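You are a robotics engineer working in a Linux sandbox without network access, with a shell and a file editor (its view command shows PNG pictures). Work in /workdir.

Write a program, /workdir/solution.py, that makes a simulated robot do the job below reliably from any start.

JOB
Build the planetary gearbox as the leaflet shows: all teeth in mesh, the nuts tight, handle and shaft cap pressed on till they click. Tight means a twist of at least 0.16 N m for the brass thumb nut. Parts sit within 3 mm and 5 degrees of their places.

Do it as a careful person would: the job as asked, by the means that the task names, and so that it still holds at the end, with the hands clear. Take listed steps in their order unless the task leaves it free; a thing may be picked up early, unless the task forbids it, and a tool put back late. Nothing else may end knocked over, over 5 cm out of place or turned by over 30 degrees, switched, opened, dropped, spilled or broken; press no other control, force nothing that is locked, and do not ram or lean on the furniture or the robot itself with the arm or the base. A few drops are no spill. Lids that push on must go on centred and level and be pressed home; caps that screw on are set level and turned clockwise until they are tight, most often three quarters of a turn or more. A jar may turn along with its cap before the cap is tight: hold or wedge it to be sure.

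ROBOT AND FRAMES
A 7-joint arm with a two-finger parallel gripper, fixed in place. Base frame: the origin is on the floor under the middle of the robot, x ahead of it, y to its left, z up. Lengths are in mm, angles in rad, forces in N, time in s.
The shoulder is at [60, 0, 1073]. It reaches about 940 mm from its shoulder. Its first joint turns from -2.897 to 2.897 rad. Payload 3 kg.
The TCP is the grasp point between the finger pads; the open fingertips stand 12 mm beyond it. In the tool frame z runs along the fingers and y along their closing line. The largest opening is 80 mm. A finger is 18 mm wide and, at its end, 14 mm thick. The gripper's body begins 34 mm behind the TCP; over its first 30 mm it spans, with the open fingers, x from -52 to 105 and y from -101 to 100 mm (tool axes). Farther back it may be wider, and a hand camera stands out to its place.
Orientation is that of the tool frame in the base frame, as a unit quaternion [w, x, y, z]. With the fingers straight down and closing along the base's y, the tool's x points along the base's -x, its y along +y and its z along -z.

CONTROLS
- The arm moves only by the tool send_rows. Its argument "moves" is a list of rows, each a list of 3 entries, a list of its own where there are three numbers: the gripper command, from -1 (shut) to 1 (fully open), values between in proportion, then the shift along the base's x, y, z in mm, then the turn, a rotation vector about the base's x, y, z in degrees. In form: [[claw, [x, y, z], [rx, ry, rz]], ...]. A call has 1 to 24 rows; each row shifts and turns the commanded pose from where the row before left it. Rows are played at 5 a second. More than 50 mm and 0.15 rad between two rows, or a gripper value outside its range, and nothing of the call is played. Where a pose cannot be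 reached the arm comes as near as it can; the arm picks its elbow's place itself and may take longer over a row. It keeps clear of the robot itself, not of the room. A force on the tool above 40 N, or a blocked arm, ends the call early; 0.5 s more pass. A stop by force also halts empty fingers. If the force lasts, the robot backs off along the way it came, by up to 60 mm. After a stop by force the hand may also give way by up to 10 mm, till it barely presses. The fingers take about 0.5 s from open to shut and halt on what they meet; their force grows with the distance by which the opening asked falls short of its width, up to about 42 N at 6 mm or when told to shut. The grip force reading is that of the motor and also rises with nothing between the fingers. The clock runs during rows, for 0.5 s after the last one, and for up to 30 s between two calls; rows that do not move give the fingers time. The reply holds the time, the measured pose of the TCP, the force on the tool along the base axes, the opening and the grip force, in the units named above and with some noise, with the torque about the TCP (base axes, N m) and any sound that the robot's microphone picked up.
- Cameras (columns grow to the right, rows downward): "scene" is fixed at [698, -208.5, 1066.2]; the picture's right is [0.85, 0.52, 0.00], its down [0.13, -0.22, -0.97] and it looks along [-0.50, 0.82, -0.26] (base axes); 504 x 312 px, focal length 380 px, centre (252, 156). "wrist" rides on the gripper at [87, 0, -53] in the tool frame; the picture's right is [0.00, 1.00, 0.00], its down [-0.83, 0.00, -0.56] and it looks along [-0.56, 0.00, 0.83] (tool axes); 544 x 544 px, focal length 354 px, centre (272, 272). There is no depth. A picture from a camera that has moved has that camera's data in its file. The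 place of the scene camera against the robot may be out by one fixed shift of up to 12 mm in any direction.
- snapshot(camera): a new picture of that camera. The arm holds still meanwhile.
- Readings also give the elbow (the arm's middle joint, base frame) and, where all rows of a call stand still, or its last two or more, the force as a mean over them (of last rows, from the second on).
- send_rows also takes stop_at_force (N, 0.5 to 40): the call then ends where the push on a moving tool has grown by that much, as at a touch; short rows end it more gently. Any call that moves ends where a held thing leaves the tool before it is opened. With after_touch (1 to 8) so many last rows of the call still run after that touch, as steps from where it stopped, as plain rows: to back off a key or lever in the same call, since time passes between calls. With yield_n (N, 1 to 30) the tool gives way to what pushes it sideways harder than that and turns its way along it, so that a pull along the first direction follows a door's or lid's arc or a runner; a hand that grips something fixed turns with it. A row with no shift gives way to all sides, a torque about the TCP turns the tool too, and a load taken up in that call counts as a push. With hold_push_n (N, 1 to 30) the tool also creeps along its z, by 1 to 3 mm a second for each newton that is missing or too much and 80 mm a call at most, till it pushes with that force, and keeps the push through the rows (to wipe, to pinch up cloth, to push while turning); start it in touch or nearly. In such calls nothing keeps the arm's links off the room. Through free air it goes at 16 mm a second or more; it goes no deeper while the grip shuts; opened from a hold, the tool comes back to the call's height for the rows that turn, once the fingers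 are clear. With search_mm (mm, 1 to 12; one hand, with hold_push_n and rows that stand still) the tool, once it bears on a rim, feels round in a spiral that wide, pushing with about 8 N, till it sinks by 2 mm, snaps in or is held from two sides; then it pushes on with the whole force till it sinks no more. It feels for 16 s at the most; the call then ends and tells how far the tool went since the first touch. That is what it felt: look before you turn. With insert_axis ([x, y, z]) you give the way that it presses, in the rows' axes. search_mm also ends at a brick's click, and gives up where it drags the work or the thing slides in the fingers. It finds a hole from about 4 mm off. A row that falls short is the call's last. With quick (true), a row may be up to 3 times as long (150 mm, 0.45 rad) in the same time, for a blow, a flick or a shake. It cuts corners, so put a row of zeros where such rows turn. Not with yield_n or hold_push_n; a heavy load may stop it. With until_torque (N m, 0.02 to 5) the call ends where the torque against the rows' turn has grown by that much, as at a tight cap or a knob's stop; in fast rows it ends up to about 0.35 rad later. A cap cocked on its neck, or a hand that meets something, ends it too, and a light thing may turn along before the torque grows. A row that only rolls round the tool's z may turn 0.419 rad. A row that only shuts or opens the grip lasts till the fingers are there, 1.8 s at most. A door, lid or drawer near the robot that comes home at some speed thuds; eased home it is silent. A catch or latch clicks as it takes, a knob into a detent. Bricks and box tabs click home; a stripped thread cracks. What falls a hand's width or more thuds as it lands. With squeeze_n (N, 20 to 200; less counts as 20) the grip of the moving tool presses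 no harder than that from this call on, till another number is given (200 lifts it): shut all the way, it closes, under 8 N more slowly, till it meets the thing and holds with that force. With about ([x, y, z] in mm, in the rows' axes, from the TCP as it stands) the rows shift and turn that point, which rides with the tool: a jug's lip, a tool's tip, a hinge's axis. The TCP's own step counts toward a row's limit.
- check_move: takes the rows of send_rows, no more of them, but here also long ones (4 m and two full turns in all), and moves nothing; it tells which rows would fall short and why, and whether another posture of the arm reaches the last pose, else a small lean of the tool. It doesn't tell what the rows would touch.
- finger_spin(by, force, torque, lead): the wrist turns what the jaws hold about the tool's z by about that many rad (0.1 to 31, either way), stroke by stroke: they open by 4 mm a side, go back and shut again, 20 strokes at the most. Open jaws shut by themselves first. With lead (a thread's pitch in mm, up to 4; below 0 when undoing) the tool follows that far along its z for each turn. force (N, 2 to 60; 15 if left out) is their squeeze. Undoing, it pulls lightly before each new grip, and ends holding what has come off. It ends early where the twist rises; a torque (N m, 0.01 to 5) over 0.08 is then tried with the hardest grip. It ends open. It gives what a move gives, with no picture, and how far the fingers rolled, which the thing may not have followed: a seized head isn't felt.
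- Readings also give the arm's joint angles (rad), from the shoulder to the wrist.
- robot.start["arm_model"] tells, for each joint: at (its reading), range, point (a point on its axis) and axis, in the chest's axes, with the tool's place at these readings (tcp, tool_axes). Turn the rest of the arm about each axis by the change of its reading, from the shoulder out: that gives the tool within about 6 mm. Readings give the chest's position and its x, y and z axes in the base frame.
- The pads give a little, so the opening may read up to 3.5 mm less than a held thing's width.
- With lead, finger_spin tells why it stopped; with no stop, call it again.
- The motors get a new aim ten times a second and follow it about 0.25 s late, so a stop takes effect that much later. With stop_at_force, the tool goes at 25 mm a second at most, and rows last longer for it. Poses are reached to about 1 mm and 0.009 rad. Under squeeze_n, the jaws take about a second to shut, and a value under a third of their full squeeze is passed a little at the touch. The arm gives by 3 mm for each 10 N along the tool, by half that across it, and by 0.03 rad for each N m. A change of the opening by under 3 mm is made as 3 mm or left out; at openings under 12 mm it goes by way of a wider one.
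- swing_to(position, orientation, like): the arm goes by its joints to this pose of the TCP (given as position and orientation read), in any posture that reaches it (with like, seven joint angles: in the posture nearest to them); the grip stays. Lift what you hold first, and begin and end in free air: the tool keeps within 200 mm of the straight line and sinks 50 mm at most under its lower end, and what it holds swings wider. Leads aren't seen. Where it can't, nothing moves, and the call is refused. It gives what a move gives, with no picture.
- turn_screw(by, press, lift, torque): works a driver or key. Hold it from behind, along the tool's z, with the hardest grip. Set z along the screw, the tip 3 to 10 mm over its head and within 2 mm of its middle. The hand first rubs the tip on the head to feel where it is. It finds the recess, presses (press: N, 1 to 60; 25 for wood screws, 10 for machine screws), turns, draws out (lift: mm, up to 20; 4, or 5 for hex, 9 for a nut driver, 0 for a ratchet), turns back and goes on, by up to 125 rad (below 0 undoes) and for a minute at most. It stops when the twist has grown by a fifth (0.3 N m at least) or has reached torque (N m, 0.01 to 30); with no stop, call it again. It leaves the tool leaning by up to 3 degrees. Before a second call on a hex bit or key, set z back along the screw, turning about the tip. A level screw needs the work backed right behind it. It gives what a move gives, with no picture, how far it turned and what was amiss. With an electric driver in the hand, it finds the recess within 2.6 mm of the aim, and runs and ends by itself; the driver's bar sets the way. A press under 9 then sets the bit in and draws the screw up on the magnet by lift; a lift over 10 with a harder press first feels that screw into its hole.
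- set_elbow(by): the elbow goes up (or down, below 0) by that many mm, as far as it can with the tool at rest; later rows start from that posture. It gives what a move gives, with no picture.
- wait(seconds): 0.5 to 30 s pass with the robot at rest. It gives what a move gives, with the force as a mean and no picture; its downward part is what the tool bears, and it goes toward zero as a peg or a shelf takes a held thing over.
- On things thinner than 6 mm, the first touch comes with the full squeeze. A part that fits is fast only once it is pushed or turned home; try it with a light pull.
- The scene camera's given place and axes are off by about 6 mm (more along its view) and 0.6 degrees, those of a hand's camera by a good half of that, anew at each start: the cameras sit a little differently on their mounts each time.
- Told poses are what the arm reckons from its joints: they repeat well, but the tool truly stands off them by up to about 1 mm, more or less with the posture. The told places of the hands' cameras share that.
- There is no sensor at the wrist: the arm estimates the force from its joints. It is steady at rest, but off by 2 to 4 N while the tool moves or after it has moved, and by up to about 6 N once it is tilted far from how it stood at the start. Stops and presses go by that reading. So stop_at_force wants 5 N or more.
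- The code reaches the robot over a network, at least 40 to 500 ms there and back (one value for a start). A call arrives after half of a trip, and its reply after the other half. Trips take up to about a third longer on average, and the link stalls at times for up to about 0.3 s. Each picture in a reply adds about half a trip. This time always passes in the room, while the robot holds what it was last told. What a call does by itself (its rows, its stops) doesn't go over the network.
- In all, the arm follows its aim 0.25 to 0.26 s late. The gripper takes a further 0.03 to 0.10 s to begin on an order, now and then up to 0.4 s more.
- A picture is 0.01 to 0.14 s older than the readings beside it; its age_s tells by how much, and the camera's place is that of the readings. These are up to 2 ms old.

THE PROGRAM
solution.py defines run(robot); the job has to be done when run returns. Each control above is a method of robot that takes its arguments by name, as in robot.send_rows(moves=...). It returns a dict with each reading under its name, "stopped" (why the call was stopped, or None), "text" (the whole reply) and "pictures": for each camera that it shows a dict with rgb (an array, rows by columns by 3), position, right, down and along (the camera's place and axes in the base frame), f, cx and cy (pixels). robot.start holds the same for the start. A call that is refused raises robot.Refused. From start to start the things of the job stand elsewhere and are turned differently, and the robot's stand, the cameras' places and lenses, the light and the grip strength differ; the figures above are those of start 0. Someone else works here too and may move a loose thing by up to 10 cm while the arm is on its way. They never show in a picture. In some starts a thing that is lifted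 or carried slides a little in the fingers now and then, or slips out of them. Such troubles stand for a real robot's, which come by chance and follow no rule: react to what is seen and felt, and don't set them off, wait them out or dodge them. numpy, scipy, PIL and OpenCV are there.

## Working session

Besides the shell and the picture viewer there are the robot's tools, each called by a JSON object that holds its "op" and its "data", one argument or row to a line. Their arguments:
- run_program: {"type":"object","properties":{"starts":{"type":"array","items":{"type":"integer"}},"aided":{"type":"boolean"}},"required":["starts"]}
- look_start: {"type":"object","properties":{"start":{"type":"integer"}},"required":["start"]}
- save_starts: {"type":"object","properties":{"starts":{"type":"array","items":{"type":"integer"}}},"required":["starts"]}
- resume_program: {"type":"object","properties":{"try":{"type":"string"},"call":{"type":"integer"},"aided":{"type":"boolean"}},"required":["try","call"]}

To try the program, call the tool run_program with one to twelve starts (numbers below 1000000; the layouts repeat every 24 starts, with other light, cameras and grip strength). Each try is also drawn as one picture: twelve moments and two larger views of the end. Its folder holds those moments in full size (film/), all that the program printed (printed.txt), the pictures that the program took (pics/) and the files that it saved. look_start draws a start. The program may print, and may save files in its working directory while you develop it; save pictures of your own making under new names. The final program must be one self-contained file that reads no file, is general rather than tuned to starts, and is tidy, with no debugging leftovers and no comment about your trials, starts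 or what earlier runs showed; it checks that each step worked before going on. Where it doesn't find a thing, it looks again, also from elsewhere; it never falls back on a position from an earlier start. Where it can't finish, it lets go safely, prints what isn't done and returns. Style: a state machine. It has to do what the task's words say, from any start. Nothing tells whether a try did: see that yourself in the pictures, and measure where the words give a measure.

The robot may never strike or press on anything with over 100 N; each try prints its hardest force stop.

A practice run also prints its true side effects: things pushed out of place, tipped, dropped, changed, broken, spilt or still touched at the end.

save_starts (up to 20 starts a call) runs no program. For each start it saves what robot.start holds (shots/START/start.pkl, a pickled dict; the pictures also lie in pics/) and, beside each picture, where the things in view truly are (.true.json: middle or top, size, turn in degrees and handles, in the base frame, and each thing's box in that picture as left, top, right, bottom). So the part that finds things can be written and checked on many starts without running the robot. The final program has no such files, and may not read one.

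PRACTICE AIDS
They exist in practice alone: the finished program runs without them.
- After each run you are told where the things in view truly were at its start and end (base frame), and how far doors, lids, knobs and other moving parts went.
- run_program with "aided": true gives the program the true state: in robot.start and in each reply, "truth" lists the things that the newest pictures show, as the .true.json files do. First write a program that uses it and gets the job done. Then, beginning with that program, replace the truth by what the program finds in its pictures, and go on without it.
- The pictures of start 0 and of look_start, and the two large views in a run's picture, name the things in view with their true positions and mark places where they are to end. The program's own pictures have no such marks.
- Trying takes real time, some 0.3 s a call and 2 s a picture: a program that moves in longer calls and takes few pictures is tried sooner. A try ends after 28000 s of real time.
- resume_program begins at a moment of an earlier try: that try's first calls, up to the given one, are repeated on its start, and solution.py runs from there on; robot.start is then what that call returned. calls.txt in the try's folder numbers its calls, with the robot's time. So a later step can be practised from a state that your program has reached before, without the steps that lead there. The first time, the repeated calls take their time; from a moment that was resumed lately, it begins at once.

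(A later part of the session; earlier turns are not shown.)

```bash
cd /workdir; sed -n 296,520p dev/m7_job.py
```

```text
            self.go(shift(0, 0, 94 - step.height) @ self.seated_tool)
        if self.left() > step.depth + 22:
            arm.trim(shift(0, 0, self.left() - 3) @ self.seated_tool)
            clear = arm.trim(shift(0, 0, step.depth + 7) @ self.seated_tool, 5, stop_at_force=10)
            self.check_grip()
            return self.align if clear else self.back_off
        if far:
            return self.align
        for height in (5.5, 4, 2.5, 1.2):
            arm.trim(shift(0, 0, step.depth + height) @ self.seated_tool)
            self.check_grip()
            if apart(arm.pose, self.seated_tool) < (0.3 if snug else 0.5):
                break
        note("AIMED", difference(arm.pose, self.seated_tool))  # dev
        return self.start if step.kind.shape in PRESSED else self.lower

    def lower(self):
        """Lets the part down onto its shaft, pin or posts as far as the hand can follow it, feeling for the hole and the mesh."""
        arm, step = self.arm, self.box.step
        shape, entered = step.kind.shape, max(step.depth - 6, self.drop)
        self.descend(entered, 1.5, 8)
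        if self.left() > step.depth - 2.5 and shape not in (PLANET, CRANK):
            arm.feel(8, -UP)
            self.check_grip()
            self.seated_tool = shift(*difference(arm.pose, self.seated_tool)[:2], 0) @ self.seated_tool
            self.descend(entered, 1.5, 8)
        if self.left() > step.depth - 2.5 and shape is not CRANK:
            return self.back_off
        if shape is NUT:
            return self.spin
        goal = self.seated_tool
        centre = shift((goal @ self.held)[:3, 3])
        twists = {PLANET: (4, 8, 12), SUN: (4, 8, 12), CRANK: (5, 10, 16, 22, 28)}.get(shape, ())
        for twist in (0, 0, *(sign * size for size in twists for sign in (1, -1))):
            if twist:
                arm.rise(2)
                self.seated_tool = centre @ turn("z", twist) @ inverse(centre) @ goal
                arm.trim(shift(0, 0, self.left()) @ self.seated_tool)
            self.descend(self.drop or -1, 3, 12)
            if self.left() < self.drop + 2.2:
                return self.release
        return self.back_off

    def back_off(self):
        """Lifts a part that did not go down, to look at it again."""
        self.setback("it does not go onto its seat")
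        self.misses, self.hexagon_seen = self.misses + 1, False
        self.arm.rise(max(self.box.step.depth + 8 - self.left(), 5), 5)
        self.check_grip()
        if self.misses > (1 if self.box.step is self.box.crank else 2):
            return self.set_down
        return self.carry if self.box.step.kind.shape in SNUG else self.align

    def spin(self):
        """Runs the nut down its stud with a light grip, in strokes as long as the wrist and the room allow."""
        arm, self.held = self.arm, None
        first, angle, turned = arm.aim, 0.0, 0.0
        back, forth = (self.free_roll(first, self.width + 10, limit) for limit in (-330, 330))
        while turned < 360 * NUT_TURNS and forth - back > 90:
            if turned or forth < 60:
                arm.roll(first, angle, back, self.width + 10)
                angle = back
            stroke = min(forth - angle, max(360 * NUT_TURNS - turned, 30))
            turned += stroke
            first = shift(0, 0, -PITCH * stroke / 360) @ first
            arm.roll(first, angle, angle + stroke, self.width - 2)
            angle += stroke
        arm.roll(first, angle, 0, self.width + 10)
        return self.tighten

    def regrip(self):
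        """Brings the open fingers round a nut that sits on its stud."""
        arm, box, step = self.arm, self.box, self.box.step
        point, yaw, self.width = step.kind.grips[0]
        self.last_held = inverse(hand(point, yaw) @ shift(0, 0, -FINGERTIP))
        place = self.placing(self.last_held, self.width + 6)
        if not place:
            raise Stuck("the hand cannot get at the nut")
        arm.opening = self.width + 12
        self.go(shift(0, 0, 35) @ box.seat(step, place[1]) @ inverse(self.last_held))
        pose, share = self.sight_on_seat([arm.look()])
        if share < LIKELY or not self.is_started(pose):
            self.last_seen = pose[:3, 3]
            return self.search
        self.seated_tool = box.seat(step, place[1]) @ inverse(self.last_held)
        for height in (25, max(self.misfit(pose)[1], 0)):
            arm.trim(shift(0, 0, height) @ self.seated_tool, 4, stop_at_force=8)
        return self.tighten

    def tighten(self):
        """Turns the nut on until the twist has risen to the wanted torque."""
        arm = self.arm
        for _ in range(4):
            reply = arm.call("finger_spin", by=25, force=15, torque=NUT_TWIST, lead=PITCH)
            if reply["stopped"] or self.left() < -3:
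                break
        arm.opening = arm.gap
        self.fastened = "torque" in (reply["stopped"] or "")
        return self.retreat

    def start(self):
        """Pushes a bearing, the cap or the handle on until it stays there, following the carrier if that tips."""
        arm, box, step = self.arm, self.box, self.box.step
        self.descend(step.depth - 1.8, 1.5, 8)
        self.rock(box.pressed_tip())
        axis, touch = box.seat(step)[:3, 2], arm.pose
        if self.misses:
            self.listen(arm.feel(12, -axis))
            self.check_grip()
        for force in (9, 13, 17):
            if np.linalg.norm(arm.pose[:3, 3] - touch[:3, 3]) < 6 and not self.fastened:
                self.listen(arm.push(force, 1.2, -axis))
                self.check_grip()
        arm.push(4, 1.6, -axis)
        view = arm.look()
        view.load = [(step.kind.shape, view.tool @ self.held)]
        box.measure([view])
        self.resight_held(view)
        aside, height, tilt = self.misfit(arm.pose @ self.held)
        note("STARTED", np.array([aside, height, tilt])); mark(view, "start", box.bodies() + [(step.kind.shape, view.tool @ self.held)])  # dev
        if not self.fastened and (height > step.depth - 3.2 or tilt > 12 and height > step.depth - 5):
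            self.rock(0.55 * box.tip)
            return self.back_off
        self.held, self.started = None, True
        arm.grip(self.width + 10)
        arm.line(shift(18 * axis) @ arm.aim, 6)
        box.tip = 0.55 * box.tip
        return self.press

    def press(self):
        """Pushes the started part home with the fingertips."""
        arm, box, step = self.arm, self.box, self.box.step
        shape, plan = step.kind.shape, self.pressing(arm.pose)
        if not plan:
            if shape is not BEARING:
                raise Stuck(f"the hand cannot press the {step.kind.name} home")
            self.turned = self.carrier_turn()
            return self.steer
        arm.opening, touch = PRESSED[shape], plan[1]
        self.go(shift(0, 0, step.depth + 18) @ box.seat(step) @ touch)
        pose, share = self.sight_on_seat([arm.look()])
        aside, height, tilt = self.misfit(pose)
        if share < LIKELY - 0.06 or aside > 2.8 or tilt > 20:
            self.last_seen = pose[:3, 3]
            return self.search
        for clearance in (9, 3, 0.5):
            arm.trim(box.seat(step) @ shift(0, 0, height + clearance) @ touch, 6, stop_at_force=12)
        self.rock(box.pressed_tip())
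        seat = box.seat(step)
        self.seated_tool, self.last_held = seat @ touch, inverse(touch)
        for force in (23, 30, 30):
            self.listen(arm.push(force, 2.4, -seat[:3, 2]))
            note("PRESSED", self.left(), self.fastened)  # dev
            if self.fastened or shape is BEARING and self.left() < 0.3:
                break
        arm.push(4, 1.6, -seat[:3, 2])
        arm.line(shift((step.depth + 4) * seat[:3, 2]) @ arm.aim, 5)
        box.tip = 0.55 * box.tip
        return self.retreat

    def steer(self):
        """Takes the carrier by a pin, sets it level and turns it to where the next step needs it."""
        arm, box = self.arm, self.box
        self.setback("the carrier does not stay where it is put")
        turned, on_pin = self.turned, self.steering(self.turned)
        arm.opening = 18
        self.go(shift(0, 0, 28) @ box.seat(box.carrier) @ on_pin)
        before = box.seat(box.carrier) @ on_pin
        if not box.measure([arm.look()]) or apart(before, box.seat(box.carrier) @ on_pin) > 12:
            self.refind_gearbox()
            return self.choose
        if all([arm.trim(box.seat(box.carrier) @ shift(0, 0, height) @ on_pin, 6, stop_at_force=8) for height in (13, 0)]):
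            if np.linalg.norm(box.tip) > 2:
                arm.grip(0)
                self.rock(0 * UP)
            arm.grip(12)
            if turned:
                angles = np.linspace(0, turned + np.copysign(3, turned), 2 + abs(turned) // 6)[1:]
                arm.play([box.motion(box.tip, angle) @ arm.aim for angle in angles])
                box.angle += turned
        arm.grip(18)
        arm.rise(40, 10)
        box.measure([arm.look()])
        return self.choose

    def release(self):
        self.held = None
        self.arm.grip(self.width + 6)
        return self.retreat

    def retreat(self):
        self.arm.rise(max(35, 92 - self.box.step.height - self.left()), 10)
        self.arm.grip(80)
        return self.check

    def check(self):
        """Makes sure by sight that the part sits in its place, and that it has clicked or is tight if it has to."""
        arm, box, step = self.arm, self.box, self.box.step
        views = [arm.look()]
        twist = yaw_of(inverse(box.seat(step)) @ self.seated_tool @ self.last_held)
        while True:
            pose, share = self.sight_on_seat(views, twist)
            clicked = self.fastened and step.kind.shape in PRESSED and self.is_started(pose) and self.misfit(pose)[1] < 3
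            if share > LIKELY and (clicked or self.is_seated(pose)):
                if self.fastened or step.kind.shape not in (NUT, CAP, HANDLE):
                    return self.finish(pose)
                if self.started and self.misses > 0:
                    self.doubts.append(f"the {step.kind.name} is down, but was not felt or heard to be fast")
                    return self.finish(pose)
            if share > LIKELY and self.is_started(pose):
                self.setback("it does not go home")
                self.started, self.misses = True, self.misses + 1
                return self.choose
            if len(views) == 2:
                self.last_seen = pose[:3, 3]
                return self.search
            self.go(self.over(pose[:3, 3], 140, 50 if arm.posture(arm.pose)[3] < 0 else -50, 0, 0))
            views.append(arm.look())

    def finish(self, pose):
        self.box.add(pose)
        self.part, self.setbacks, self.started, self.fastened = None, 0, False, False
        return self.choose

    def set_down(self):
```

```bash
cd /workdir; sed -n 520,716p dev/m7_job.py
```

```text
    def set_down(self):
        """Puts the held part on a free spot of a board, as upright as the hand can get it, to take it anew."""
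        arm, part = self.arm, self.part
        self.setback("it cannot be held in a way that fits")
        rest = self.resting(self.held, self.width, arm.pose[:3, 3])
        if not rest:
            raise Stuck(f"there is no place to put the {part.kind.name} down")
        self.put_down(rest[1])
        pose = rest[1] @ self.last_held
        self.last_seen = apply(pose, part.kind.shape.middle)
        if tilt_of(tidied(part.kind, pose)) > 30:
            return self.search
        part.pose = level(tidied(part.kind, pose))
        part.pose[2, 3], part.failed = self.room.table + BOARD, []
        self.loose.append(part)
        return self.choose

    # --- States: the end ----------------------------------------------------------------------

    def inspect(self):
        """Looks the finished gearbox over from two sides."""
        arm, box, views = self.arm, self.box, []
        for roll in (-45, 45):
            self.go(self.over(box.foot[:3, 3], 165, roll, 0, 10))
            views.append(arm.look())
        self.locate_gearbox(views)
        bodies = box.bodies()
        for k, step in enumerate(box.steps, 1):
            if step.height > 50:
                shape, seat = bodies[k]
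                pose, share = fit(shape, seat, views, [1, 1, 1, 1, 1, 2 if step.kind.period else 0.01], bodies[:k] + bodies[k + 1:], 4)
                error = difference(pose, seat)
                note("INSPECT", step.kind.name, error, share); mark(views[1], "inspect", bodies[::-1])  # dev
                if share < LIKELY - 0.06 or np.linalg.norm(error[:3]) > 3 or tilt_of(pose) > 5:
                    self.doubts.append(f"the {step.kind.name} is not seen in its place at the end")
        return self.withdraw

    def withdraw(self):
        """Puts down what is still in the fingers and takes the hand away."""
        arm = self.arm
        try:
            if self.held is not None:
                arm.rise(max(0, self.room.table + 95 - lowest(self.part.kind.shape, arm.pose @ self.held)), 5)
                rest = self.resting(self.held, self.width, arm.pose[:3, 3])
                if rest:
                    self.put_down(rest[1])
        except Dropped:
            self.held = None
        arm.rise(max(0, TABLE + 170 - arm.pose[2, 3]), 10)
        return self.report

    def report(self):
        box = self.box or Gearbox()
        left = [step.kind.name for step in box.steps[box.done:]]
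        print("Not fitted: " + ", ".join(left) + "." if left else "All parts of the gearbox are fitted.")
        for doubt in self.doubts:
            print("Not made sure of:", doubt)

    # --- Seeing -------------------------------------------------------------------------------

    def feet_in(self, view, centre, radius, spread):
        """Rough poses of the foot that a view suggests, the likeliest first."""
        points = [p for p in propose(BASE, [view], centre, radius, [TABLE + 8]) if 300 < self.arm.range(p) < 880 and view.shows(p)]
        found = [best_of(FOOT, [shift(*p[:2], TABLE) @ turn("z", a) for a in range(0, 120, 10)], grid(spread, spread / 9), [view])
                 for p in points[:10]]
        return [pose for pose, _ in sorted(found, key=lambda item: -item[1])]

    def locate_gearbox(self, views):
        """Follows the gearbox in those views that show it, also if it was pushed aside."""
        box = self.box
        views = nearest_views(views, box.foot[:3, 3], 2)
        if not views or box.measure(views):
            return
        for foot in self.feet_in(views[0], box.foot[:3, 3], 200, 9)[:2]:
            foot[2, 3] = self.room.table
            turns = [shift(foot[:3, 3] - box.foot[:3, 3]) @ box.foot @ turn("z", a) for a in range(-60, 60, 2)]
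            foot, _ = best_of(FOOT, turns, grid(4, 1), views, [(s, shift(foot[:3, 3] - box.foot[:3, 3]) @ p) for s, p in box.bodies()[1:]])
            before, box.foot = box.foot, foot
            if box.measure(views):
                return
            box.foot = before

    def refind_gearbox(self):
        views = []
        for roll in (-40, 40):
            self.go(self.over(self.box.foot[:3, 3], 200, roll, -10, 40))
            views.append(self.arm.look())
        self.locate_gearbox(views)

    def detect(self, kind, views, centre, radius, heights, tumbled=False):
        """Adds to the loose parts those of a kind that the views show and that are not yet known."""
        wanted = kind.count - sum(item.kind is kind for item in self.loose + self.box.seated)
        known = self.box.bodies() + [(part.kind.shape, part.pose) for part in self.loose]
        taken = cloud([body for body in known if body[0] is not FOOT])
        found, tried = [], 0
        for point in propose(kind, views, centre, radius, heights):
            near = nearest_views(views, point)
            if (len(near) < 2 or self.room.covers(point) or not tumbled and apart(point, self.box.foot) < 95
                    or kind.period <= 60 and np.linalg.norm(taken - point, axis=1).min(initial=99) < 6):
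                continue
            others = [body for body in known if apart(body[1], point) < body[0].radius + 110]
            pose, share = recognise(kind, near, point, others, tumbled)
            tried += 1
            if share > LIKELY and self.can_rest(kind, pose, taken):
                found.append((share, Part(kind, pose)))
            note("  seen", kind.name, point, share, pose is not None and (pose[:3, 3], round(tilt_of(pose)), self.can_rest(kind, pose, taken)))  # dev
            if sum(share > 0.6 for share, _ in found) >= wanted or tried >= wanted + 6:
                break
        new = []
        for _, part in sorted(found, key=lambda item: -item[0]):
            if len(new) < wanted and all(np.linalg.norm(part.middle - other.middle) > 12 for other in new):
                new.append(part)
        self.loose += new
        note("DETECT", kind.name, [(p.pose[:3, 3], round(tilt_of(p.pose))) for p in new])  # dev
        return new

    def can_rest(self, kind, pose, taken):
        """Tells whether a pose is one that something supports, and no other part's place."""
        height, middle = lowest(kind.shape, pose) - self.room.table, apply(pose, kind.shape.middle)
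        on_gearbox = apart(middle, self.box.foot) < 90 + kind.shape.radius
        inside = kind.shape.contains(apply(inverse(pose), taken)).sum()
        return -4 < height < (95 if on_gearbox else 30) and inside < 25

    def neighbours(self, part):
        bodies = self.box.bodies() + [(other.kind.shape, other.pose) for other in self.loose if other is not part]
        return [body for body in bodies if apart(body[1], part.pose) < body[0].radius + 100]

    def resight(self, view):
        """Refines the pose of the part in work from near by. Tells whether it is still about there."""
        part, kind, others = self.part, self.part.kind, self.neighbours(self.part)
        self.last_seen = part.middle
        flat = tilt_of(part.pose) < 2.5
        pose, _ = best_of(kind.shape, [level(part.pose) if flat else part.pose], grid(5, 0.7), [view], others)
        tilt = 0.3 if flat else 4
        pose, share = fit(kind.shape, pose, [view], [2, 2, 1.5, tilt, tilt, 4 if kind.period or not flat else 0.01], others, 4)
        note("RESIGHT", difference(pose, part.pose), share, colour_score(kind, pose[None], [view])); mark(view, "hover", [(kind.shape, pose)])  # dev
        if share < LIKELY + 0.06:
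            other, better = recognise(kind, [view], part.middle, others)
            if better > share + 0.08:
                pose, share, part.ends_known = other, better, kind.shape not in (CAP, HANDLE)
        part.pose = pose
        return share > LIKELY

    def resight_held(self, view):
        """Measures how the part sits in the fingers: as it was gripped, or else swivelled and slid along or across them."""
        kind, others, view.load = self.part.kind, self.box.bodies(), []
        across, spin = (1, 2) if kind.period else (0.3, 0.01)
        pose, share = fit(kind.shape, view.tool @ self.taken, [view], [across, 0.5, 1, 0.7, 1.5, spin], others, 5, view.tool)
        note("HELD", difference(inverse(view.tool) @ pose, self.taken), share)  # dev
        angles = np.linspace(-1, 1, 17) * (40 if kind.period <= 60 else 20)
        turns = [view.tool @ shift(0, 0, 7) @ turn("y", a) @ shift(0, 0, -7) @ self.taken for a in angles]
        taken = self.taken  # dev
        for reach, sigma, margin in ((0.7, 0.6, 0.05), (8.4, 3, 0.09)):
            if share < 0.7 - margin * 2:
                shifts = [(x, 0, z) for x in np.arange(-reach, reach + 0.1, 0.7) for z in np.arange(-8, 10.1, 0.6)]
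                slid, _ = best_of(kind.shape, turns, np.array(shifts) @ view.tool[:3, :3].T, [view], others)
                slid, better = fit(kind.shape, slid, [view], [sigma, 0.5, 3, 1.5, 6, spin], others, 4, view.tool)
                note("SLID", reach, difference(inverse(view.tool) @ slid, taken), better)  # dev
                if better > share + margin:
                    pose, share, self.taken = slid, better, inverse(view.tool) @ slid
        if share > 0.25:
            self.held = inverse(view.tool) @ pose
        view.load = [(kind.shape, view.tool @ self.held)]
        return share > 0.25

    def sight_on_seat(self, views, twist=0.0):
        """Measures the gearbox and the next part, somewhere on the way down to its seat. Gives its pose and the fit's share."""
        box, step = self.box, self.box.step
        shape, period = step.kind.shape, step.kind.period
        box.measure(views, [(shape, box.seat(step, twist))])
        turns = [box.seat(step, twist + a) for a in (range(-12, 13, 3) if period else [0])]
        pose, _ = best_of(shape, turns, np.outer(np.arange(-2, step.depth, 0.7), turns[0][:3, 2]), views, box.bodies())
        pose, share = fit(shape, pose, views, [0.4, 0.4, 1, 1.5, 1.5, 3 if period else 0.01], box.bodies(), 3)
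        note("ON SEAT", difference(pose, box.seat(step, twist)), share); mark(views[-1], "check", box.bodies() + [(shape, pose)])  # dev
        return pose, share

    def misfit(self, pose):
        """How far the next part stands aside from its seat's axis and above its seat, and its tilt."""
        error = inverse(self.box.seat(self.box.step)) @ tidied(self.box.step.kind, pose)
        return np.linalg.norm(error[:2, 3]), error[2, 3], tilt_of(error)

    def is_seated(self, pose):
        aside, height, tilt = self.misfit(pose)
        return aside < 2.2 and -3.5 < height < (1.3 if self.box.step.kind.shape in PRESSED else 2.2) and tilt < 4.5

    def is_started(self, pose):
        aside, height, tilt = self.misfit(pose)
        return self.box.step.kind.shape in SNUG and aside < 2.5 and -3.5 < height < self.box.step.depth - 1 and tilt < 15

    # --- Planning -----------------------------------------------------------------------------

    def obstacles(self, but=None):
        bodies = self.box.bodies() + [(part.kind.shape, part.pose) for part in self.loose if part is not but]
        return np.vstack([cloud(bodies), self.room.points])

    def reaches(self, tool, spare=3):
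        length, roll = self.arm.slack(tool)
```

```bash
cd /workdir; cat dev/m5_arm.py dev/m6_plan.py
```

```text
# ----------------------------------------------------------------------------------------------
# The arm.
# ----------------------------------------------------------------------------------------------

FINGERS_DOWN = np.diag([-1.0, 1.0, -1.0, 1.0])
FINGERTIP = 12.0


def hand(position, yaw, lean=0.0):
    """A pose of the tool whose camera looks toward yaw, with the fingers leant that way."""
    return shift(position) @ turn("z", yaw) @ turn("y", -lean) @ FINGERS_DOWN


class Arm:
    """Moves the tool between poses and keeps the newest readings."""

    def __init__(self, robot):
        self.robot, self.camera = robot, Camera()
        self.shoulder = np.add(robot.start["chest position"], robot.start["arm_model"]["point"][0])
        self._read(robot.start)
        self.aim, self.opening = self.pose, 80.0

    def _read(self, reply):
        self.reply, self.pose = reply, shift(reply["position"])
        self.pose[:3, :3] = Rotation.from_quat(np.roll(reply["orientation"], -1)).as_matrix()
        self.gap = reply["finger_gap"]

    def call(self, control, **arguments):
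        """Uses a control that leaves the tool where it sees fit."""
        self._read(getattr(self.robot, control)(**arguments))
        note(control, {k: v for k, v in arguments.items() if k != "moves"}, brief(self.reply))  # dev
        self.aim = self.pose
        return self.reply

    def look(self):
        return keep(View(self.robot.snapshot(camera="wrist")["pictures"]["wrist"], self.camera, self.gap))

    def play(self, poses, **options):
        """Sends the tool through the poses. Tells whether it came to the last one unhindered."""
        for first in range(0, len(poses), 24):
            chunk = poses[first:first + 24]
            steps = [difference(pose, before) for before, pose in zip([self.aim] + chunk, chunk)]
            self.call("send_rows", moves=[[self.opening / 40 - 1, s[:3].tolist(), s[3:].tolist()] for s in steps], **options)
            error = difference(chunk[-1], self.pose)
            note("   miss", error.round(2))  # dev
            if self.reply["stopped"] or np.linalg.norm(error[:3]) > 8 or np.linalg.norm(error[3:]) > 3:
                return False
            self.aim = chunk[-1]
        return True

    def line(self, goal, stride=30.0, **options):
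        """Goes straight to a near pose."""
        step = difference(goal, self.aim)
        count = int(max(np.linalg.norm(step[:3]) / stride, np.linalg.norm(step[3:]) / 6)) + 1
        return self.play([moved(self.aim, step * (k + 1) / count) for k in range(count)], **options)

    def trim(self, goal, stride=30.0, **options):
        """Like line, but makes up for the distance by which the tool now stands off its aim."""
        return self.line(moved(self.aim, difference(goal, self.pose)), stride, **options)

    def rise(self, height, stride=25.0, **options):
        return self.line(shift(0, 0, height) @ self.aim, stride, **options)

    def grip(self, opening):
        self.opening = float(np.clip(opening, 0, 80))
        return self.play([self.aim])

    def push(self, force, seconds, direction):
        """Pushes with a steady force, giving way sideways. A push of a few newtons eases off after a hard one."""
        still = [[self.opening / 40 - 1, [0, 0, 0], [0, 0, 0]]] * round(5 * seconds)
        return self.call("send_rows", moves=still, hold_push_n=force, yield_n=2, insert_axis=list(map(float, direction)))

    def feel(self, force, direction):
        """Feels round in a spiral for the hole or the pin, pushes on and eases off."""
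        still = [[self.opening / 40 - 1, [0, 0, 0], [0, 0, 0]]] * 2
        reply = self.call("send_rows", moves=still, hold_push_n=force, search_mm=3, insert_axis=list(map(float, direction)))
        self.push(4, 1.2, direction)
        return reply

    def roll(self, pose, start, end, opening):
        """Sets the fingers, then rolls the tool at the wrist's full speed between two angles that count from a pose."""
        self.opening = opening
        return self.play([self.aim] + [pose @ turn("z", a) for a in np.linspace(start, end, int(abs(end - start) / 23.5) + 2)])

    def bearing(self, point):
        return bearing_of(point - self.shoulder)

    def range(self, point):
        return apart(point, self.shoulder)

    def around(self, distance, bearing, height):
        return np.r_[self.shoulder[:2], 0] + polar(distance, bearing, height)

    def posture(self, pose):
        """A pose as range, bearing, height, the wrist's roll and the tool's lean."""
        position = pose[:3, 3]
        local = turn("z", -self.bearing(position)) @ pose
        lean = swing(-UP, local[:3, 2])
        roll = yaw_of(nudge(np.r_[0, 0, 0, -lean]) @ local @ FINGERS_DOWN)
        return np.r_[self.range(position), self.bearing(position), position[2], 45 + wrap(roll - 45), lean[:2]]

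    def pose_of(self, posture):
        return (shift(self.around(*posture[:3])) @ turn("z", posture[1]) @ nudge(np.r_[0, 0, 0, posture[4:], 0])
                @ hand(np.zeros(3), posture[3]))

    def slack(self, pose):
        """How many mm the arm has to spare at a pose, and how many degrees of the wrist's roll."""
        wrist = apply(pose, [0, 0, -207]) - self.shoulder
        along = wrist @ pose[:3, 2]
        across = np.linalg.norm(wrist - along * pose[:3, 2])
        return 719 - np.hypot(along, across - 88), 164 - abs(self.posture(pose)[3] - 45)

    def within_reach(self, pose, spare=6):
        """The pose, drawn in toward the shoulder as far as the arm needs it."""
        inward = shift(polar(-2, self.bearing(pose[:3, 3])))
        while self.slack(pose)[0] < spare and self.range(pose[:3, 3]) > 400:
            pose = inward @ pose
        return pose

    def route(self, start, goal):
        """Poses that lead round the shoulder from one pose to another, close enough to be rows."""
        a, b = self.posture(start), self.posture(goal)
        change = np.abs(b - a)
        length = np.hypot(np.hypot(change[0], change[2]), np.radians(change[1]) * max(a[0], b[0]))
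        angle = np.hypot(abs(b[1] + b[3] - a[1] - a[3]), np.linalg.norm(change[4:])) + 0.5 * change[1]
        count = int(max(length / 32, angle / 7.5)) + 1
        return [self.pose_of(a + (b - a) * k / count) for k in range(count + 1)]

    def follow(self, corners):
        """Goes through the poses, with more put in where they lie too far apart."""
        poses = []
        for a, b in zip([self.aim] + corners, corners):
            step = difference(b, a)
            count = int(np.ceil(max(np.linalg.norm(step[:3]) / 36, np.linalg.norm(step[3:]) / 8) - 0.001))
            poses += [moved(a, step * (k + 1) / count) for k in range(count)]
        return self.play(poses)


# ----------------------------------------------------------------------------------------------
# The gearbox: the leaflet's steps, and where everything on the foot now stands.
# ----------------------------------------------------------------------------------------------

class Step:
    """A part's seat in the foot's frame. Entry is the height at which the part first meets what it goes onto.

    The seat lies at a radius and an angle from the axis, counted from the host part if it rides on one.
    The part's own turn is its phase, and ratio times the carrier's angle.
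    """

    def __init__(self, name, height, entry, radius=0.0, angle=0.0, host=None, ratio=0, phase=0.0):
        self.kind, self.height, self.entry = KINDS[name], height, entry
        self.radius, self.angle, self.host, self.ratio, self.phase = radius, angle, host, ratio, phase

    @property
    def depth(self):
        return self.entry - self.height


class Gearbox:
    """The foot and the parts that are seated on it.

    The carrier is loose on the shaft. Its tip points to the side that is down and is as long as the tilt.
    """

    def __init__(self, foot=np.eye(4)):
        self.foot, self.table = foot, foot[2, 3]
        self.angle, self.tip, self.done = 60.0, np.zeros(3), 0
        self.carrier = Step("carrier", 20, 86, ratio=1)
        self.sun = Step("sun", 26, 86, ratio=4, phase=30)
        self.crank = Step("crank", 63.5, 76, ratio=4)
        self.steps = [
            Step("collar", 12, 86), self.carrier,
            *(Step("bearing", 26, 44, PIN_RADIUS, a, self.carrier) for a in THIRDS),
            Step("ring", 26, 73),
            *(Step("planet", 26, 44, PIN_RADIUS, a, self.carrier, -2, 15) for a in THIRDS),
            self.sun,
            *(Step("sleeve", 40, 73, POST_RADIUS, a) for a in THIRDS),
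            Step("bridge", 54, 76),
            *(Step("nut", 62, 73, POST_RADIUS, a) for a in THIRDS),
            self.crank, Step("cap", 76, 86), Step("handle", 73.5, 87.5, CRANK_RADIUS, 0, self.crank)]

    @property
    def step(self):
        return self.steps[min(self.done, len(self.steps) - 1)]

    @property
    def seated(self):
        return self.steps[:self.done]

    def seat(self, step, twist=0.0):
        host = step.host.phase + step.host.ratio * self.angle if step.host else 0
        base = self.rocked(self.tip) if self.carrier in (step, step.host) else self.foot
        return base @ shift(polar(step.radius, step.angle + host, step.height)) @ turn("z", step.phase + step.ratio * self.angle + twist)

    def rocked(self, tip):
        """The foot's frame, rocked over the collar's edge as the carrier is at a tip."""
        pivot = 11 * tip / max(np.linalg.norm(tip), 1) + 24 * UP
        return self.foot @ shift(pivot) @ nudge(np.r_[0, 0, 0, np.cross(UP, tip)]) @ shift(-pivot)

    def motion(self, tip, turned=0.0):
        """What moves all that rides on the carrier when it takes another tip and turns."""
        return self.foot @ turn("z", turned) @ inverse(self.foot) @ self.rocked(tip) @ inverse(self.rocked(self.tip))

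    def pressed_tip(self):
        """The carrier's tip while the next part is pushed on: under a bearing, its arm lies on the foot."""
        return polar(13.2, self.angle + self.step.angle) if self.step.kind.shape is BEARING else self.tip

    def twists(self):
        """The turns at which the next part fits its seat, each with a cost where it differs from the leaflet's picture."""
        step = self.step
        if step is self.carrier:
            return [(twist, 25 * (twist % 120 > 0)) for twist in range(0, 360, 30)]
        if step is self.sun:
            return [(twist, 3 * (twist % 60 > 0)) for twist in range(0, 360, 30)]
        if step is self.crank:
            step.phase = self.sun.phase
            return [(twist, 6 * (abs(wrap(step.phase + 4 * self.angle + twist - 30, 120)) > 30)) for twist in range(0, 360, 60)]
        return [(twist, 0) for twist in range(0, 360, step.kind.period or 15)]

    def bodies(self):
        return [(FOOT, self.foot)] + [(step.kind.shape, self.seat(step)) for step in self.seated]

    def add(self, pose):
        """Notes that the next part is seated, at this pose."""
        step = self.step
        twist = yaw_of(inverse(self.seat(step)) @ pose)
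        if step is self.carrier:
            self.angle += wrap(twist, 120)
        elif step.ratio:
            step.phase += twist
        if step is self.sun:
            self.tip = 0 * UP
        self.done += 1

    def measure(self, views, others=()):
        """Fits the foot and what turns on it to the views. Tells whether they were found."""
        if self._fit(views, others):
            return True
        before = self.foot, self.angle, self.tip, self.crank.phase
        self._find_turns(views, others)
        if self._fit(views, others):
            return True
        self.foot, self.angle, self.tip, self.crank.phase = before
        return False

    def measure_hexagon(self, views):
        """Finds the turn of the sun from its hexagon alone. Tells whether it shows clearly."""
        others = [body for body in self.bodies() if body[0] is not SUN]
        pose, _ = best_of(HEXAGON, [self.seat(self.sun, a) for a in range(-30, 30, 3)], grid(0.5, 0.5), views, others)
        pose, share = fit(HEXAGON, pose, views, [0.3, 0.3, 0.3, 0.1, 0.1, 3], others, 3)
        note("HEXAGON", difference(pose, self.seat(self.sun)), share); mark(views[-1], "hex", others + [(HEXAGON, pose)])  # dev
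        if share > 0.4:
            self.sun.phase += yaw_of(inverse(self.seat(self.sun)) @ pose)
        return share > 0.4

    def _fit(self, views, others):
        """Once the sun is in, the gears matter no more and only count as things that hide others."""
        closed = self.sun in self.seated
        shown = [step for step in self.seated if not closed or not (step.ratio or step.host) or step is self.crank]
        gears = [step for step in shown if step.ratio and step is not self.carrier]
        others = [*others, *((step.kind.shape, self.seat(step)) for step in self.seated if step not in shown)]
        foot, angle, tip, phases = shift(0, 0, self.table - self.foot[2, 3]) @ self.foot, self.angle, self.tip, [step.phase for step in gears]

        def bodies(value):
            self.foot, self.angle, self.tip = moved(foot, value[:6]), angle + value[6], tip + np.r_[value[7:9], 0]
            for step, phase, change in zip(gears, phases, value[9:]):
                step.phase = phase + change
            return [(FOOT, self.foot)] + [(step.kind.shape, self.seat(step)) for step in shown]
        sigma = [1.5, 1.5, 0.15, 0.02, 0.02, 0.7] + ([0.001] * 3 if closed else [2, 1, 1]) + [3] * len(gears)
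        value, shares, counts = fit_bodies(bodies, sigma, views, others, 6, 350)
        turning = [k + 1 for k, step in enumerate(shown) if step.ratio and counts[k + 1] > 60]
        good = shares[0] > 0.33 and (not turning or np.average(shares[turning], weights=counts[turning]) > (0.33 if closed else 0.42))
        note("BOX", good, value.round(2), shares.round(2), "angle", round(self.angle, 1), "tip", self.tip)  # dev
        bodies(value * good)
        return good

    def _find_turns(self, views, others):
        """Looks over a wider range for the foot's place, the carrier's turn and tip and the crank's turn."""
        turns = [self.foot @ turn("z", a) for a in range(-6, 7, 2)]
        self.foot, _ = best_of(FOOT, turns, grid(8, 1), views, [*self.bodies()[1:], *others])

        def take_best(states, shapes):
            def score(state):
                self.angle, self.tip, self.crank.phase = state
                bodies = self.bodies()
                return sum(scan(shape, [pose], np.zeros((1, 3)), views, [*bodies[:k], *bodies[k + 1:], *others])[0, 0]
                           for k, (shape, pose) in enumerate(bodies) if shape in shapes)
            score(max(states, key=score))
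        if self.carrier in self.seated and self.sun not in self.seated:
            tips = [polar(size, a) for size in (3.5, 7.5) for a in range(0, 360, 30)]
            take_best([(self.angle + a, 0 * UP, self.crank.phase) for a in range(-60, 60, 2)]
                      + [(self.angle + a, tip, self.crank.phase) for a in (-4, 0, 4) for tip in tips], (CARRIER, PLANET))
        if self.step.host is self.carrier and self.step.angle:
            take_best([(self.angle + a, self.tip, self.crank.phase) for a in THIRDS], (self.step.kind.shape,))
        if self.crank in self.seated:
            take_best([(self.angle, self.tip, self.crank.phase + a) for a in range(-180, 180, 3)], (CRANK,))


# ----------------------------------------------------------------------------------------------
# Room for the hand.
# ----------------------------------------------------------------------------------------------

BODY_BOXES = np.array([
    [(-20, -101, -48), (20, 101, -32)], [(-32, -101, -140), (32, 101, -48)], [(-53, -30, -140), (-30, 30, -41)],
    [(70, -18, -140), (110, 18, -36)], [(0, -18, -140), (70, 18, -62)], [(-60, -60, -300), (60, 60, -140)]], float)


def finger_boxes(opening):
    """The fingers as boxes in the tool frame, each from its low corner to its high one."""
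    half, boxes = opening / 2, []
    for width, thickness, z0, z1 in ((9, 14, -6, FINGERTIP), (10.5, 22, -18, -6), (10.5, 32, -34, -18)):
        boxes += [[(-width, half, z0), (width, half + thickness, z1)], [(-width, -half - thickness, z0), (width, -half, z1)]]
    return np.array(boxes, float)


def hand_boxes(opening):
    return np.vstack([BODY_BOXES, finger_boxes(opening)])


def box_round(shape, pose):
    points = apply(pose, shape.cloud)
    return np.array([[points.min(0), points.max(0)]])


def underside(tool, boxes):
    """The height of the boxes' lowest corner."""
    return float(tool[2, 3] + np.minimum(boxes[:, 0] * tool[2, :3], boxes[:, 1] * tool[2, :3]).sum(1).min())


def overlap(tool, boxes, points, margin):
    """How far the tool has to rise for its boxes, widened by a margin, to stand above all the points."""
    points = points[(points[:, 2] > underside(tool, boxes) - 25) & (np.abs(points[:, :2] - tool[:2, 3]).max(1) < 280)]
    local, up = apply(inverse(tool), points), tool[2, :3] + 1e-9
    worst = -25.0
    for low, high in boxes:
        a, b = (low - [margin, margin, 0] - local) / up, (high + [margin, margin, 0] - local) / up
        enter, leave = np.minimum(a, b).max(1), np.maximum(a, b).min(1)
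        worst = max(worst, np.max(-enter[enter < leave], initial=worst))
    return float(worst)


def cloud(bodies):
    return np.vstack([np.zeros((0, 3))] + [apply(pose, shape.cloud) for shape, pose in bodies])


def grasps(kind, pose):
    """Poses of the tool that hold a part, each with the part's width there."""
    for point, yaw, width in kind.grips:
        for lean in (0,) if kind.shape is NUT else (0, 8, -8, 15, -15, 22, -22, -30):
            tool = pose @ shift(0, 0, 9 * abs(np.sin(np.radians(lean)))) @ hand(point, yaw, lean) @ shift(0, 0, -FINGERTIP)
            if tool[2, 2] < -0.8 and abs(tool[2, 1]) < 0.35:
                yield tool, width
    if kind.period <= 60 and tilt_of(pose) > 25:
        shape, heading = kind.shape, bearing_of(pose[:3, 2])
        headings = range(0, 360, 30) if tilt_of(pose) > 165 else (heading, heading + 180)
        for height, yaw, lean in itertools.product(shape.top * np.array([0.5, 0.65]), headings, (-45, -38, -25, 0, 15, 23)):
            point = apply(pose, [0, 0, height])
            tool = hand(point, yaw, lean) @ shift(0, 0, -4)
            tool = shift(0, 0, max(0, lowest(shape, pose) + 1.5 - underside(tool, finger_boxes(20)))) @ tool
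            x, _, z = apply(inverse(tool), point)
            if abs(x) < 7.5 and z < 10.5:
                band = shape.cloud[np.abs(shape.cloud[:, 2] - height) < 11]
                yield tool, 2 * np.hypot(band[:, 0], band[:, 1]).max()
```

```bash
cd /workdir; cat dev/m1_geometry.py dev/m2_shape.py dev/m3_parts.py
```

```text
import functools
import itertools

import cv2
import numpy as np
from scipy import ndimage
from scipy.spatial.transform import Rotation

# ----------------------------------------------------------------------------------------------
# Geometry. Poses are 4 x 4 matrices, lengths are in mm and angles in degrees.
# ----------------------------------------------------------------------------------------------

UP = np.array([0.0, 0.0, 1.0])


def unit(v):
    v = np.asarray(v, float)
    return v / np.maximum(np.linalg.norm(v, axis=-1, keepdims=True), 1e-12)


def shift(*xyz):
    pose = np.eye(4)
    pose[:3, 3] = xyz[0] if len(xyz) == 1 else xyz
    return pose


def turn(axis, angle):
    pose = np.eye(4)
    axis = np.eye(3)["xyz".index(axis)] if isinstance(axis, str) else unit(axis)
    pose[:3, :3] = Rotation.from_rotvec(axis * angle, degrees=True).as_matrix()
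    return pose


def nudge(step):
    """The pose that a shift and a rotation vector (six numbers) make."""
    pose = shift(step[:3])
    pose[:3, :3] = Rotation.from_rotvec(step[3:6], degrees=True).as_matrix()
    return pose


def difference(pose, start):
    """The shift and the rotation vector, in the outer frame, that lead from start to pose."""
    rotation = Rotation.from_matrix(pose[:3, :3] @ start[:3, :3].T).as_rotvec(degrees=True)
    return np.r_[pose[:3, 3] - start[:3, 3], rotation]


def moved(pose, step):
    """The inverse of difference: the pose after a shift and a turn about its own origin."""
    result = nudge(np.r_[0, 0, 0, step[3:6]]) @ pose
    result[:3, 3] = pose[:3, 3] + step[:3]
    return result


def inverse(pose):
    result = np.eye(4)
    result[:3, :3] = pose[:3, :3].T
    result[:3, 3] = -pose[:3, :3].T @ pose[:3, 3]
    return result


def apply(pose, points):
    return np.asarray(points, float) @ pose[:3, :3].T + pose[:3, 3]


def polar(radius, angle, z=0.0):
    return np.array([radius * np.cos(np.radians(angle)), radius * np.sin(np.radians(angle)), z])


def bearing_of(vector):
    return float(np.degrees(np.arctan2(vector[1], vector[0])))


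def yaw_of(pose):
    return bearing_of(pose[:3, 0])


def tilt_of(pose):
    return float(np.degrees(np.arccos(np.clip(pose[2, 2], -1, 1))))


def wrap(angle, period=360.0):
    return (angle + period / 2) % period - period / 2


def apart(a, b):
    """The level distance between two poses or points."""
    a, b = (np.asarray(v)[:2, 3] if np.ndim(v) == 2 else np.asarray(v)[:2] for v in (a, b))
    return float(np.linalg.norm(a - b))


def level(pose):
    """The same pose with its z axis set upright."""
    return moved(pose, np.r_[0, 0, 0, swing(pose[:3, 2], UP)])


def swing(a, b):
    """The shortest rotation vector that takes direction a to direction b."""
    normal = np.cross(a, b)
    return unit(normal) * np.degrees(np.arctan2(np.linalg.norm(normal), np.dot(a, b)))


# ----------------------------------------------------------------------------------------------
# Shapes. Every part is a stack of upright prisms, some of them holes.
# ----------------------------------------------------------------------------------------------

def circle(diameter, centre=(0, 0), corners=None):
    corners = corners or int(np.clip(diameter * 3, 48, 240))
    angles = np.arange(corners) * 2 * np.pi / corners
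    return np.c_[np.cos(angles), np.sin(angles)] * diameter / 2 + np.asarray(centre)[:2]


def rotated(outline, angle):
    return np.asarray(outline, float) @ turn("z", angle)[:2, :2].T


def box(x0, x1, y0, y1):
    return np.array([[x0, y0], [x1, y0], [x1, y1], [x0, y1]], float)


def toothed(count, flank, phase=0.0):
    """A gear's outline from one flank of a tooth, given as rising (radius, half width) pairs."""
    tooth = [(r, -w) for r, w in flank] + [(r, w) for r, w in flank[::-1]]
    return np.vstack([rotated(tooth, phase + 360.0 * k / count) for k in range(count)])


class Shape:
    """A rigid body: a map of its columns for solid tests and samples of its edges and faces."""

    CELL = 0.2

    def __init__(self, solids, holes=(), marks=(), spacing=1.0):
        self.prisms = [(o, z0, z1, 1) for o, z0, z1 in solids] + [(o, z0, z1, -1) for o, z0, z1 in holes]
        corners = np.vstack([prism[0] for prism in self.prisms])
        self.origin = corners.min(0) - 1
        self._map_columns(np.ceil((corners.max(0) + 1 - self.origin) / self.CELL).astype(int))
        self.bottom, self.top = min(s[1] for s in solids), max(s[2] for s in solids)
        self.radius = float(np.linalg.norm(corners, axis=1).max())
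        self.middle = np.array([0, 0, (self.bottom + self.top) / 2])
        self.reach = float(np.hypot(self.radius, (self.top - self.bottom) / 2))
        self._sample(spacing)
        self.cloud = np.vstack([self.point[self.sharp][::2], self.skin[::7]])
        for outline, z, facing in marks:
            self._paint(np.c_[outline, np.full(len(outline), z)], facing)

    def _map_columns(self, size):
        self.low = np.full(size[::-1], np.inf, np.float32)
        self.high = -self.low
        for outline, z0, z1, sign in self.prisms:
            mask = np.zeros(self.low.shape, np.uint8)
            cv2.fillPoly(mask, [np.round((outline - self.origin) / self.CELL * 16).astype(np.int32)], 1, shift=4)
            mask = mask > 0
            if sign > 0:
                self.low[mask] = np.minimum(self.low[mask], z0)
                self.high[mask] = np.maximum(self.high[mask], z1)
            else:
                from_below, from_above = mask & (self.low > z0 - 0.01), mask & (self.high < z1 + 0.01)
                self.low[from_below] = z1
                self.high[from_above] = z0

    def contains(self, points):
        cell = np.round((points[..., :2] - self.origin) / self.CELL).astype(int)
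        column = np.clip(cell[..., 0], 0, self.low.shape[1] - 1)
        row = np.clip(cell[..., 1], 0, self.low.shape[0] - 1)
        return (points[..., 2] > self.low[row, column]) & (points[..., 2] < self.high[row, column])

    def _sample(self, spacing):
        edges, faces = [], []
        for index, (outline, z0, z1, sign) in enumerate(self.prisms):
            start = np.c_[outline, np.zeros(len(outline))]
            side = np.roll(start, -1, 0) - start
            length = np.linalg.norm(side, axis=1)
            normal = sign * np.cross(unit(side), UP)
            ends = np.cumsum(length)
            along = (np.arange(int(ends[-1] / spacing)) + 0.5) * ends[-1] / int(ends[-1] / spacing)
            k = np.searchsorted(ends, along)
            rim = start[k] + unit(side)[k] * (along - ends[k] + length[k])[:, None]
            for z, facing in ((z0, -sign), (z1, sign)) if sign > 0 else ((z0, -1), (z1, 1)):
                edges.append((rim + z * UP, unit(side)[k], normal[k], np.tile(facing * UP, (len(k), 1)), index))
            before = np.roll(normal, 1, 0)
            convex = sign * np.cross(before, normal)[:, 2] > -0.1
            for z in np.arange(z0 + spacing / 2, z1, spacing):
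                edges.append((start[convex] + z * UP, np.tile(UP, (convex.sum(), 1)), before[convex], normal[convex], index))
            for z in np.arange(z0 + spacing, z1 - spacing / 2, 2 * spacing):
                faces.append((rim[::2] + z * UP, normal[k][::2]))
        point, tangent, first, second = (np.vstack([e[i] for e in edges]) for i in range(4))
        prism = np.concatenate([np.full(len(e[0]), e[4]) for e in edges])
        sharp = np.sum(first * second, 1) < 0.8
        real = self.contains(point - 0.35 * (first + second)) & ~self.contains(point + 0.35 * (first + second))
        for a, b in ((first, second), (second, first)):
            real &= ~(sharp & self.contains(point + 0.45 * a - 0.35 * b))
        self.point, self.tangent, self.first, self.second, self.sharp, self.prism = (
            values[real] for values in (point, tangent, first, second, sharp, prism))
        stride = int(1.5 * spacing / self.CELL)
        rows, columns = np.nonzero((self.high > self.low)[::stride, ::stride])
        xy = np.c_[columns, rows] * stride * self.CELL + self.origin
        for heights, facing in ((self.high, UP), (self.low, -UP)):
            faces.append((np.c_[xy, heights[rows * stride, columns * stride]], np.tile(facing, (len(xy), 1))))
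        skin, outward = (np.vstack([f[i] for f in faces]) for i in range(2))
        bare = self.contains(skin - 0.35 * outward) & ~self.contains(skin + 0.35 * outward)
        self.skin, self.outward = skin[bare], outward[bare]

    def _paint(self, line, facing):
        """Adds a line where the colour changes on a level face."""
        normal = np.tile(facing * UP, (len(line), 1))
        self.point = np.vstack([self.point, line])
        self.tangent = np.vstack([self.tangent, unit(np.roll(line, -1, 0) - np.roll(line, 1, 0))])
        self.first, self.second = np.vstack([self.first, normal]), np.vstack([self.second, normal])
        self.sharp = np.r_[self.sharp, np.ones(len(line), bool)]
        self.prism = np.r_[self.prism, np.full(len(line), -1)]

    def hides(self, points, eye):
        """Tells for each point whether the body stands between it and the eye (all in its frame)."""
        ray = unit(eye - points)
        nearest = np.sum((self.middle - points) * ray, 1)
        half = self.reach ** 2 - np.sum((self.middle - points) ** 2, 1) + nearest ** 2
        near = np.nonzero((half > 0) & (nearest + np.sqrt(np.abs(half)) > 0))[0]
        hidden = np.zeros(len(points), bool)
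        if len(near):
            enter = np.maximum(nearest[near] - np.sqrt(half[near]), 0)
            leave = nearest[near] + np.sqrt(half[near])
            steps = np.linspace(0, 1, int(np.clip(2 * self.reach, 40, 110))) ** 1.5
            depth = enter[:, None] + (leave - enter)[:, None] * steps
            hidden[near] = self.contains(points[near, None] + ray[near, None] * depth[..., None]).any(1)
        return hidden


# ----------------------------------------------------------------------------------------------
# The parts, each in its own frame: z from its underside, x along its first arm, lug or tooth.
# ----------------------------------------------------------------------------------------------

THIRDS = (0, 120, 240)
POST_RADIUS, PIN_RADIUS, CRANK_RADIUS = 74.0, 36.0, 40.0
TEETH = toothed(12, [(13.1, 1.6), (17, 1.8), (20.85, 0.5)])


def rod(diameter, bottom, top, centre=(0, 0)):
    return circle(diameter, centre), bottom, top


def rods(diameter, bottom, top, radius):
    return [rod(diameter, bottom, top, polar(radius, angle)) for angle in THIRDS]


def spokes(length, bottom, top):
    return [(rotated(box(0, length, -7.9, 7.9), angle), bottom, top) for angle in THIRDS]


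def hexagon(across, bottom, top):
    return rotated(circle(across / np.cos(np.pi / 6), corners=6), 30), bottom, top


FOOT = Shape([rod(175.6, 1.5, 12), rod(7.63, 12, 85.9), *rods(15.6, 12, 25.8, POST_RADIUS),
              *rods(7.63, 25.8, 60.4, POST_RADIUS), *rods(5.9, 60.4, 72.3, POST_RADIUS)], spacing=1.5)
COLLAR = Shape([rod(21.8, 0.2, 7.8)], [rod(8.7, 0.2, 7.8)], spacing=0.7)
CARRIER = Shape([rod(25.6, 0.2, 5.8), *spokes(43.8, 0.2, 5.8), *rods(7.65, 5.8, 23.3, PIN_RADIUS)], [rod(8.3, 0.2, 5.8)])
BEARING = Shape([rod(21.8, 0.1, 6.9)], [rod(8.5, 0.1, 6.9)], spacing=0.7,
                marks=[(circle(d), z, facing) for d in (11.2, 18.4) for z, facing in ((0.1, -1), (6.9, 1))])
RING = Shape([rod(131.6, 0.15, 13.85), *rods(21.6, 0.15, 13.85, POST_RADIUS)],
             [(toothed(36, [(51.8, 3.9), (57, 2.0)], 5), 0.15, 13.85), *rods(9.8, 0.15, 13.85, POST_RADIUS)])
PLANET = Shape([(TEETH, 0.3, 11.8), rod(28.3, 0.3, 12.9), rod(19.55, 12.9, 23.3)],
               [rod(22.4, 0.3, 7), rod(9.8, 7, 23.3)], spacing=0.8)
SUN = Shape([(TEETH, 0.2, 12.4), rod(28.3, 0.2, 13.4), rod(20, 13.4, 37.2), hexagon(15, 37.2, 49.3)],
            [rod(8.4, 0.2, 49.3)], spacing=0.8)
HEXAGON = Shape([hexagon(15, 37.2, 49.3)], [rod(8.4, 37.2, 49.3)], spacing=0.6)
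SLEEVE = Shape([rod(15.85, 0.1, 13.9)], [rod(8.35, 0.1, 13.9)], spacing=0.7)
BRIDGE = Shape([rod(37.5, 0.25, 7.75), *spokes(POST_RADIUS, 0.25, 7.75), *rods(21.7, 0.25, 7.75, POST_RADIUS)],
               [rod(22.5, 0.25, 7.75), *rods(9.8, 0.25, 7.75, POST_RADIUS)])
NUT = Shape([rod(14, 0.1, 2.8), rod(23.2, 2.8, 12.8)], [rod(6.6, 0.1, 12.8)], spacing=0.7)
CRANK = Shape([rod(26.9, 0.1, 10), (box(-34.7, 48.75, -7.9, 7.9), 0.1, 10), rod(28.2, 0.1, 14.5, (-34.7, 0)),
               rod(6.9, 10, 23.2, (CRANK_RADIUS, 0))], [hexagon(15.7, 0.1, 10)])
CAP = Shape([rod(17.65, 0.1, 12.3)], [rod(8, 0.1, 10)], spacing=0.7)
HANDLE = Shape([rod(17.5, 0.1, 21.8), rod(14.5, 21.8, 23.7)], [rod(7.5, 0.1, 14)], spacing=0.7)

FINGER = Shape([(box(-9.3, 9.3, -0.3, 14.5), -6.5, 12.3)]
               + [(box(-10.5, 10.5, 7.5 + 2.2 * k, 16 + 2 * k), -9.5 - 3 * k, -6.5 - 3 * k) for k in range(12)], spacing=2)
FINGER_LINES = (((9.1, 1.5, 9.75), (9.1, 11.5, 9.75)), ((-9.1, 1.5, -5.15), (-9.1, 6.5, -5.15)),
                ((9.1, 9.38, 8.25), (9.1, 9.49, -3.65)), ((9.1, 14.15, 8.25), (9.1, 14.28, -3.65)))


def finger_places(gap):
    return [turn("z", side) @ shift(0, gap / 2, 0) for side in (0, 180)]


def finger_edges(gap):
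    """Points on the fingers' edges that the hand camera sees, and their directions (tool frame)."""
    point = np.vstack([np.linspace(a, b, 16) for a, b in FINGER_LINES]) + [0, gap / 2, 0]
    tangent = np.vstack([np.tile(unit(np.subtract(b, a)), (16, 1)) for a, b in FINGER_LINES])
    return np.vstack([point, point * [1, -1, 1]]), np.vstack([tangent, tangent * [1, -1, 1]])


def ramp(value, low, high):
    return np.clip((value - low) / (high - low), 0, 1)


def tinted(hue, strength, width=13.0):
    """A paint: how well a picture's hue, saturation and brightness agree with a colour."""
    return lambda h, s, b: np.exp(-0.5 * (wrap(h - hue) / width) ** 4) * ramp(s, 0.45 * strength, strength)


def grey(dark, dim, bright, glaring):
    return lambda h, s, b: ramp(s, 0.26, 0.12) * ramp(b, dark, dim) * ramp(b, glaring, bright)


def brass(h, s, b):
    """Polished brass is yellow, or white where it mirrors a lamp."""
    return np.maximum(tinted(-80, 0.7, 17)(h, s - 0.45 * ramp(s, 0.7, 0.4) * s, b), ramp(b, 0.9, 1.0))


def round_grips(height, width):
    return [((0, 0, height), yaw, width) for yaw in range(0, 360, 15)]


def arm_grips(height, radii):
    return [(polar(r, a, height), a + side, 16) for r in radii for a in THIRDS for side in (0, 180)]


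class Kind:
    """A sort of part: how it looks, after what turn it looks the same, and where it can be held."""

    def __init__(self, name, shape, paint, period=0, grips=(), count=1, reversible=False, painted=None):
        self.name, self.shape, self.paint, self.period = name, shape, paint, period
        self.grips, self.count, self.reversible = grips, count, reversible
        chance = np.random.default_rng(0)
        skin = chance.permutation(np.nonzero(painted(shape.skin) if painted else np.ones(len(shape.skin)))[0])
        self.skin, self.outward = shape.skin[skin[:130]], shape.outward[skin[:130]]
        rim = chance.permutation(np.nonzero(shape.sharp & (shape.prism >= 0))[0])[:110]
        self.rim, self.first, self.second = shape.point[rim], shape.first[rim], shape.second[rim]
        self.template = self._template()

    def _template(self):
        """The part from above, averaged over all turns and less its mean, on a 2 mm grid."""
        line = np.arange(-int(self.shape.radius / 2) - 4, int(self.shape.radius / 2) + 5) * 2.0
        radius = np.hypot(*np.meshgrid(line, line))
        rings = np.arange(0, line[-1] + 1)
        points = np.array([[polar(r, a, self.shape.bottom + 3) for a in range(0, 360, 3)] for r in rings])
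        cover = np.interp(radius, rings, self.shape.contains(points).mean(1))
        inside = (radius <= line[-1]) & (radius >= line[-1] - 20 if self.shape is FOOT else True)
        template = (cover - cover[inside].mean()) * inside
        return (template / np.sum(template * cover)).astype(np.float32)


KINDS = {kind.name: kind for kind in (
    Kind("carrier", CARRIER, tinted(-83, 0.85), 120, arm_grips(1, (29,)), painted=lambda p: p[:, 2] < 6),
    Kind("crank", CRANK, tinted(-5, 0.6), 360, [((0, 0, 1.5), yaw, 27) for yaw in (0, 180)]),
    Kind("bridge", BRIDGE, tinted(130, 0.4, 16), 120, arm_grips(0.5, (31, 50)), reversible=True),
    Kind("ring", RING, grey(-1.6, -0.6, 0.45, 0.9), 120, reversible=True, grips=[
        (polar(58.6, a + b, 2), a + b + side, 14.5) for a in THIRDS for b in range(25, 100, 10) for side in (90, -90)]),
    Kind("planet", PLANET, tinted(-45, 0.65), 30, round_grips(14.5, 20), 3),
    Kind("sun", SUN, tinted(180, 0.45, 16), 60, round_grips(26, 20)),
    Kind("collar", COLLAR, tinted(60, 0.4, 18), 0, round_grips(1.5, 22), reversible=True),
    Kind("cap", CAP, tinted(-146, 0.55), 0, round_grips(3, 18)),
    Kind("nut", NUT, brass, 0, round_grips(3.5, 24), 3),
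    Kind("bearing", BEARING, tinted(-8, 0.45, 16), 0, round_grips(0, 22), 3, True,
         lambda p: np.abs(np.hypot(p[:, 0], p[:, 1]) - 7.4) < 1.4),
    Kind("sleeve", SLEEVE, grey(-0.9, 0.45, 2, 3), 0, round_grips(3, 16), 3, True),
    Kind("handle", HANDLE, grey(-9, -8, -0.9, -0.4), 0, round_grips(9, 18)))}
BASE = Kind("foot", FOOT, lambda h, s, b: ramp(b, 0.8, -2.2), 120)
CLOTH = tinted(180, 0.3, 25)


def wood(h, s, b):
    return tinted(-60, 0.26, 16)(h, s, b) * ramp(s, 0.6, 0.48)
```

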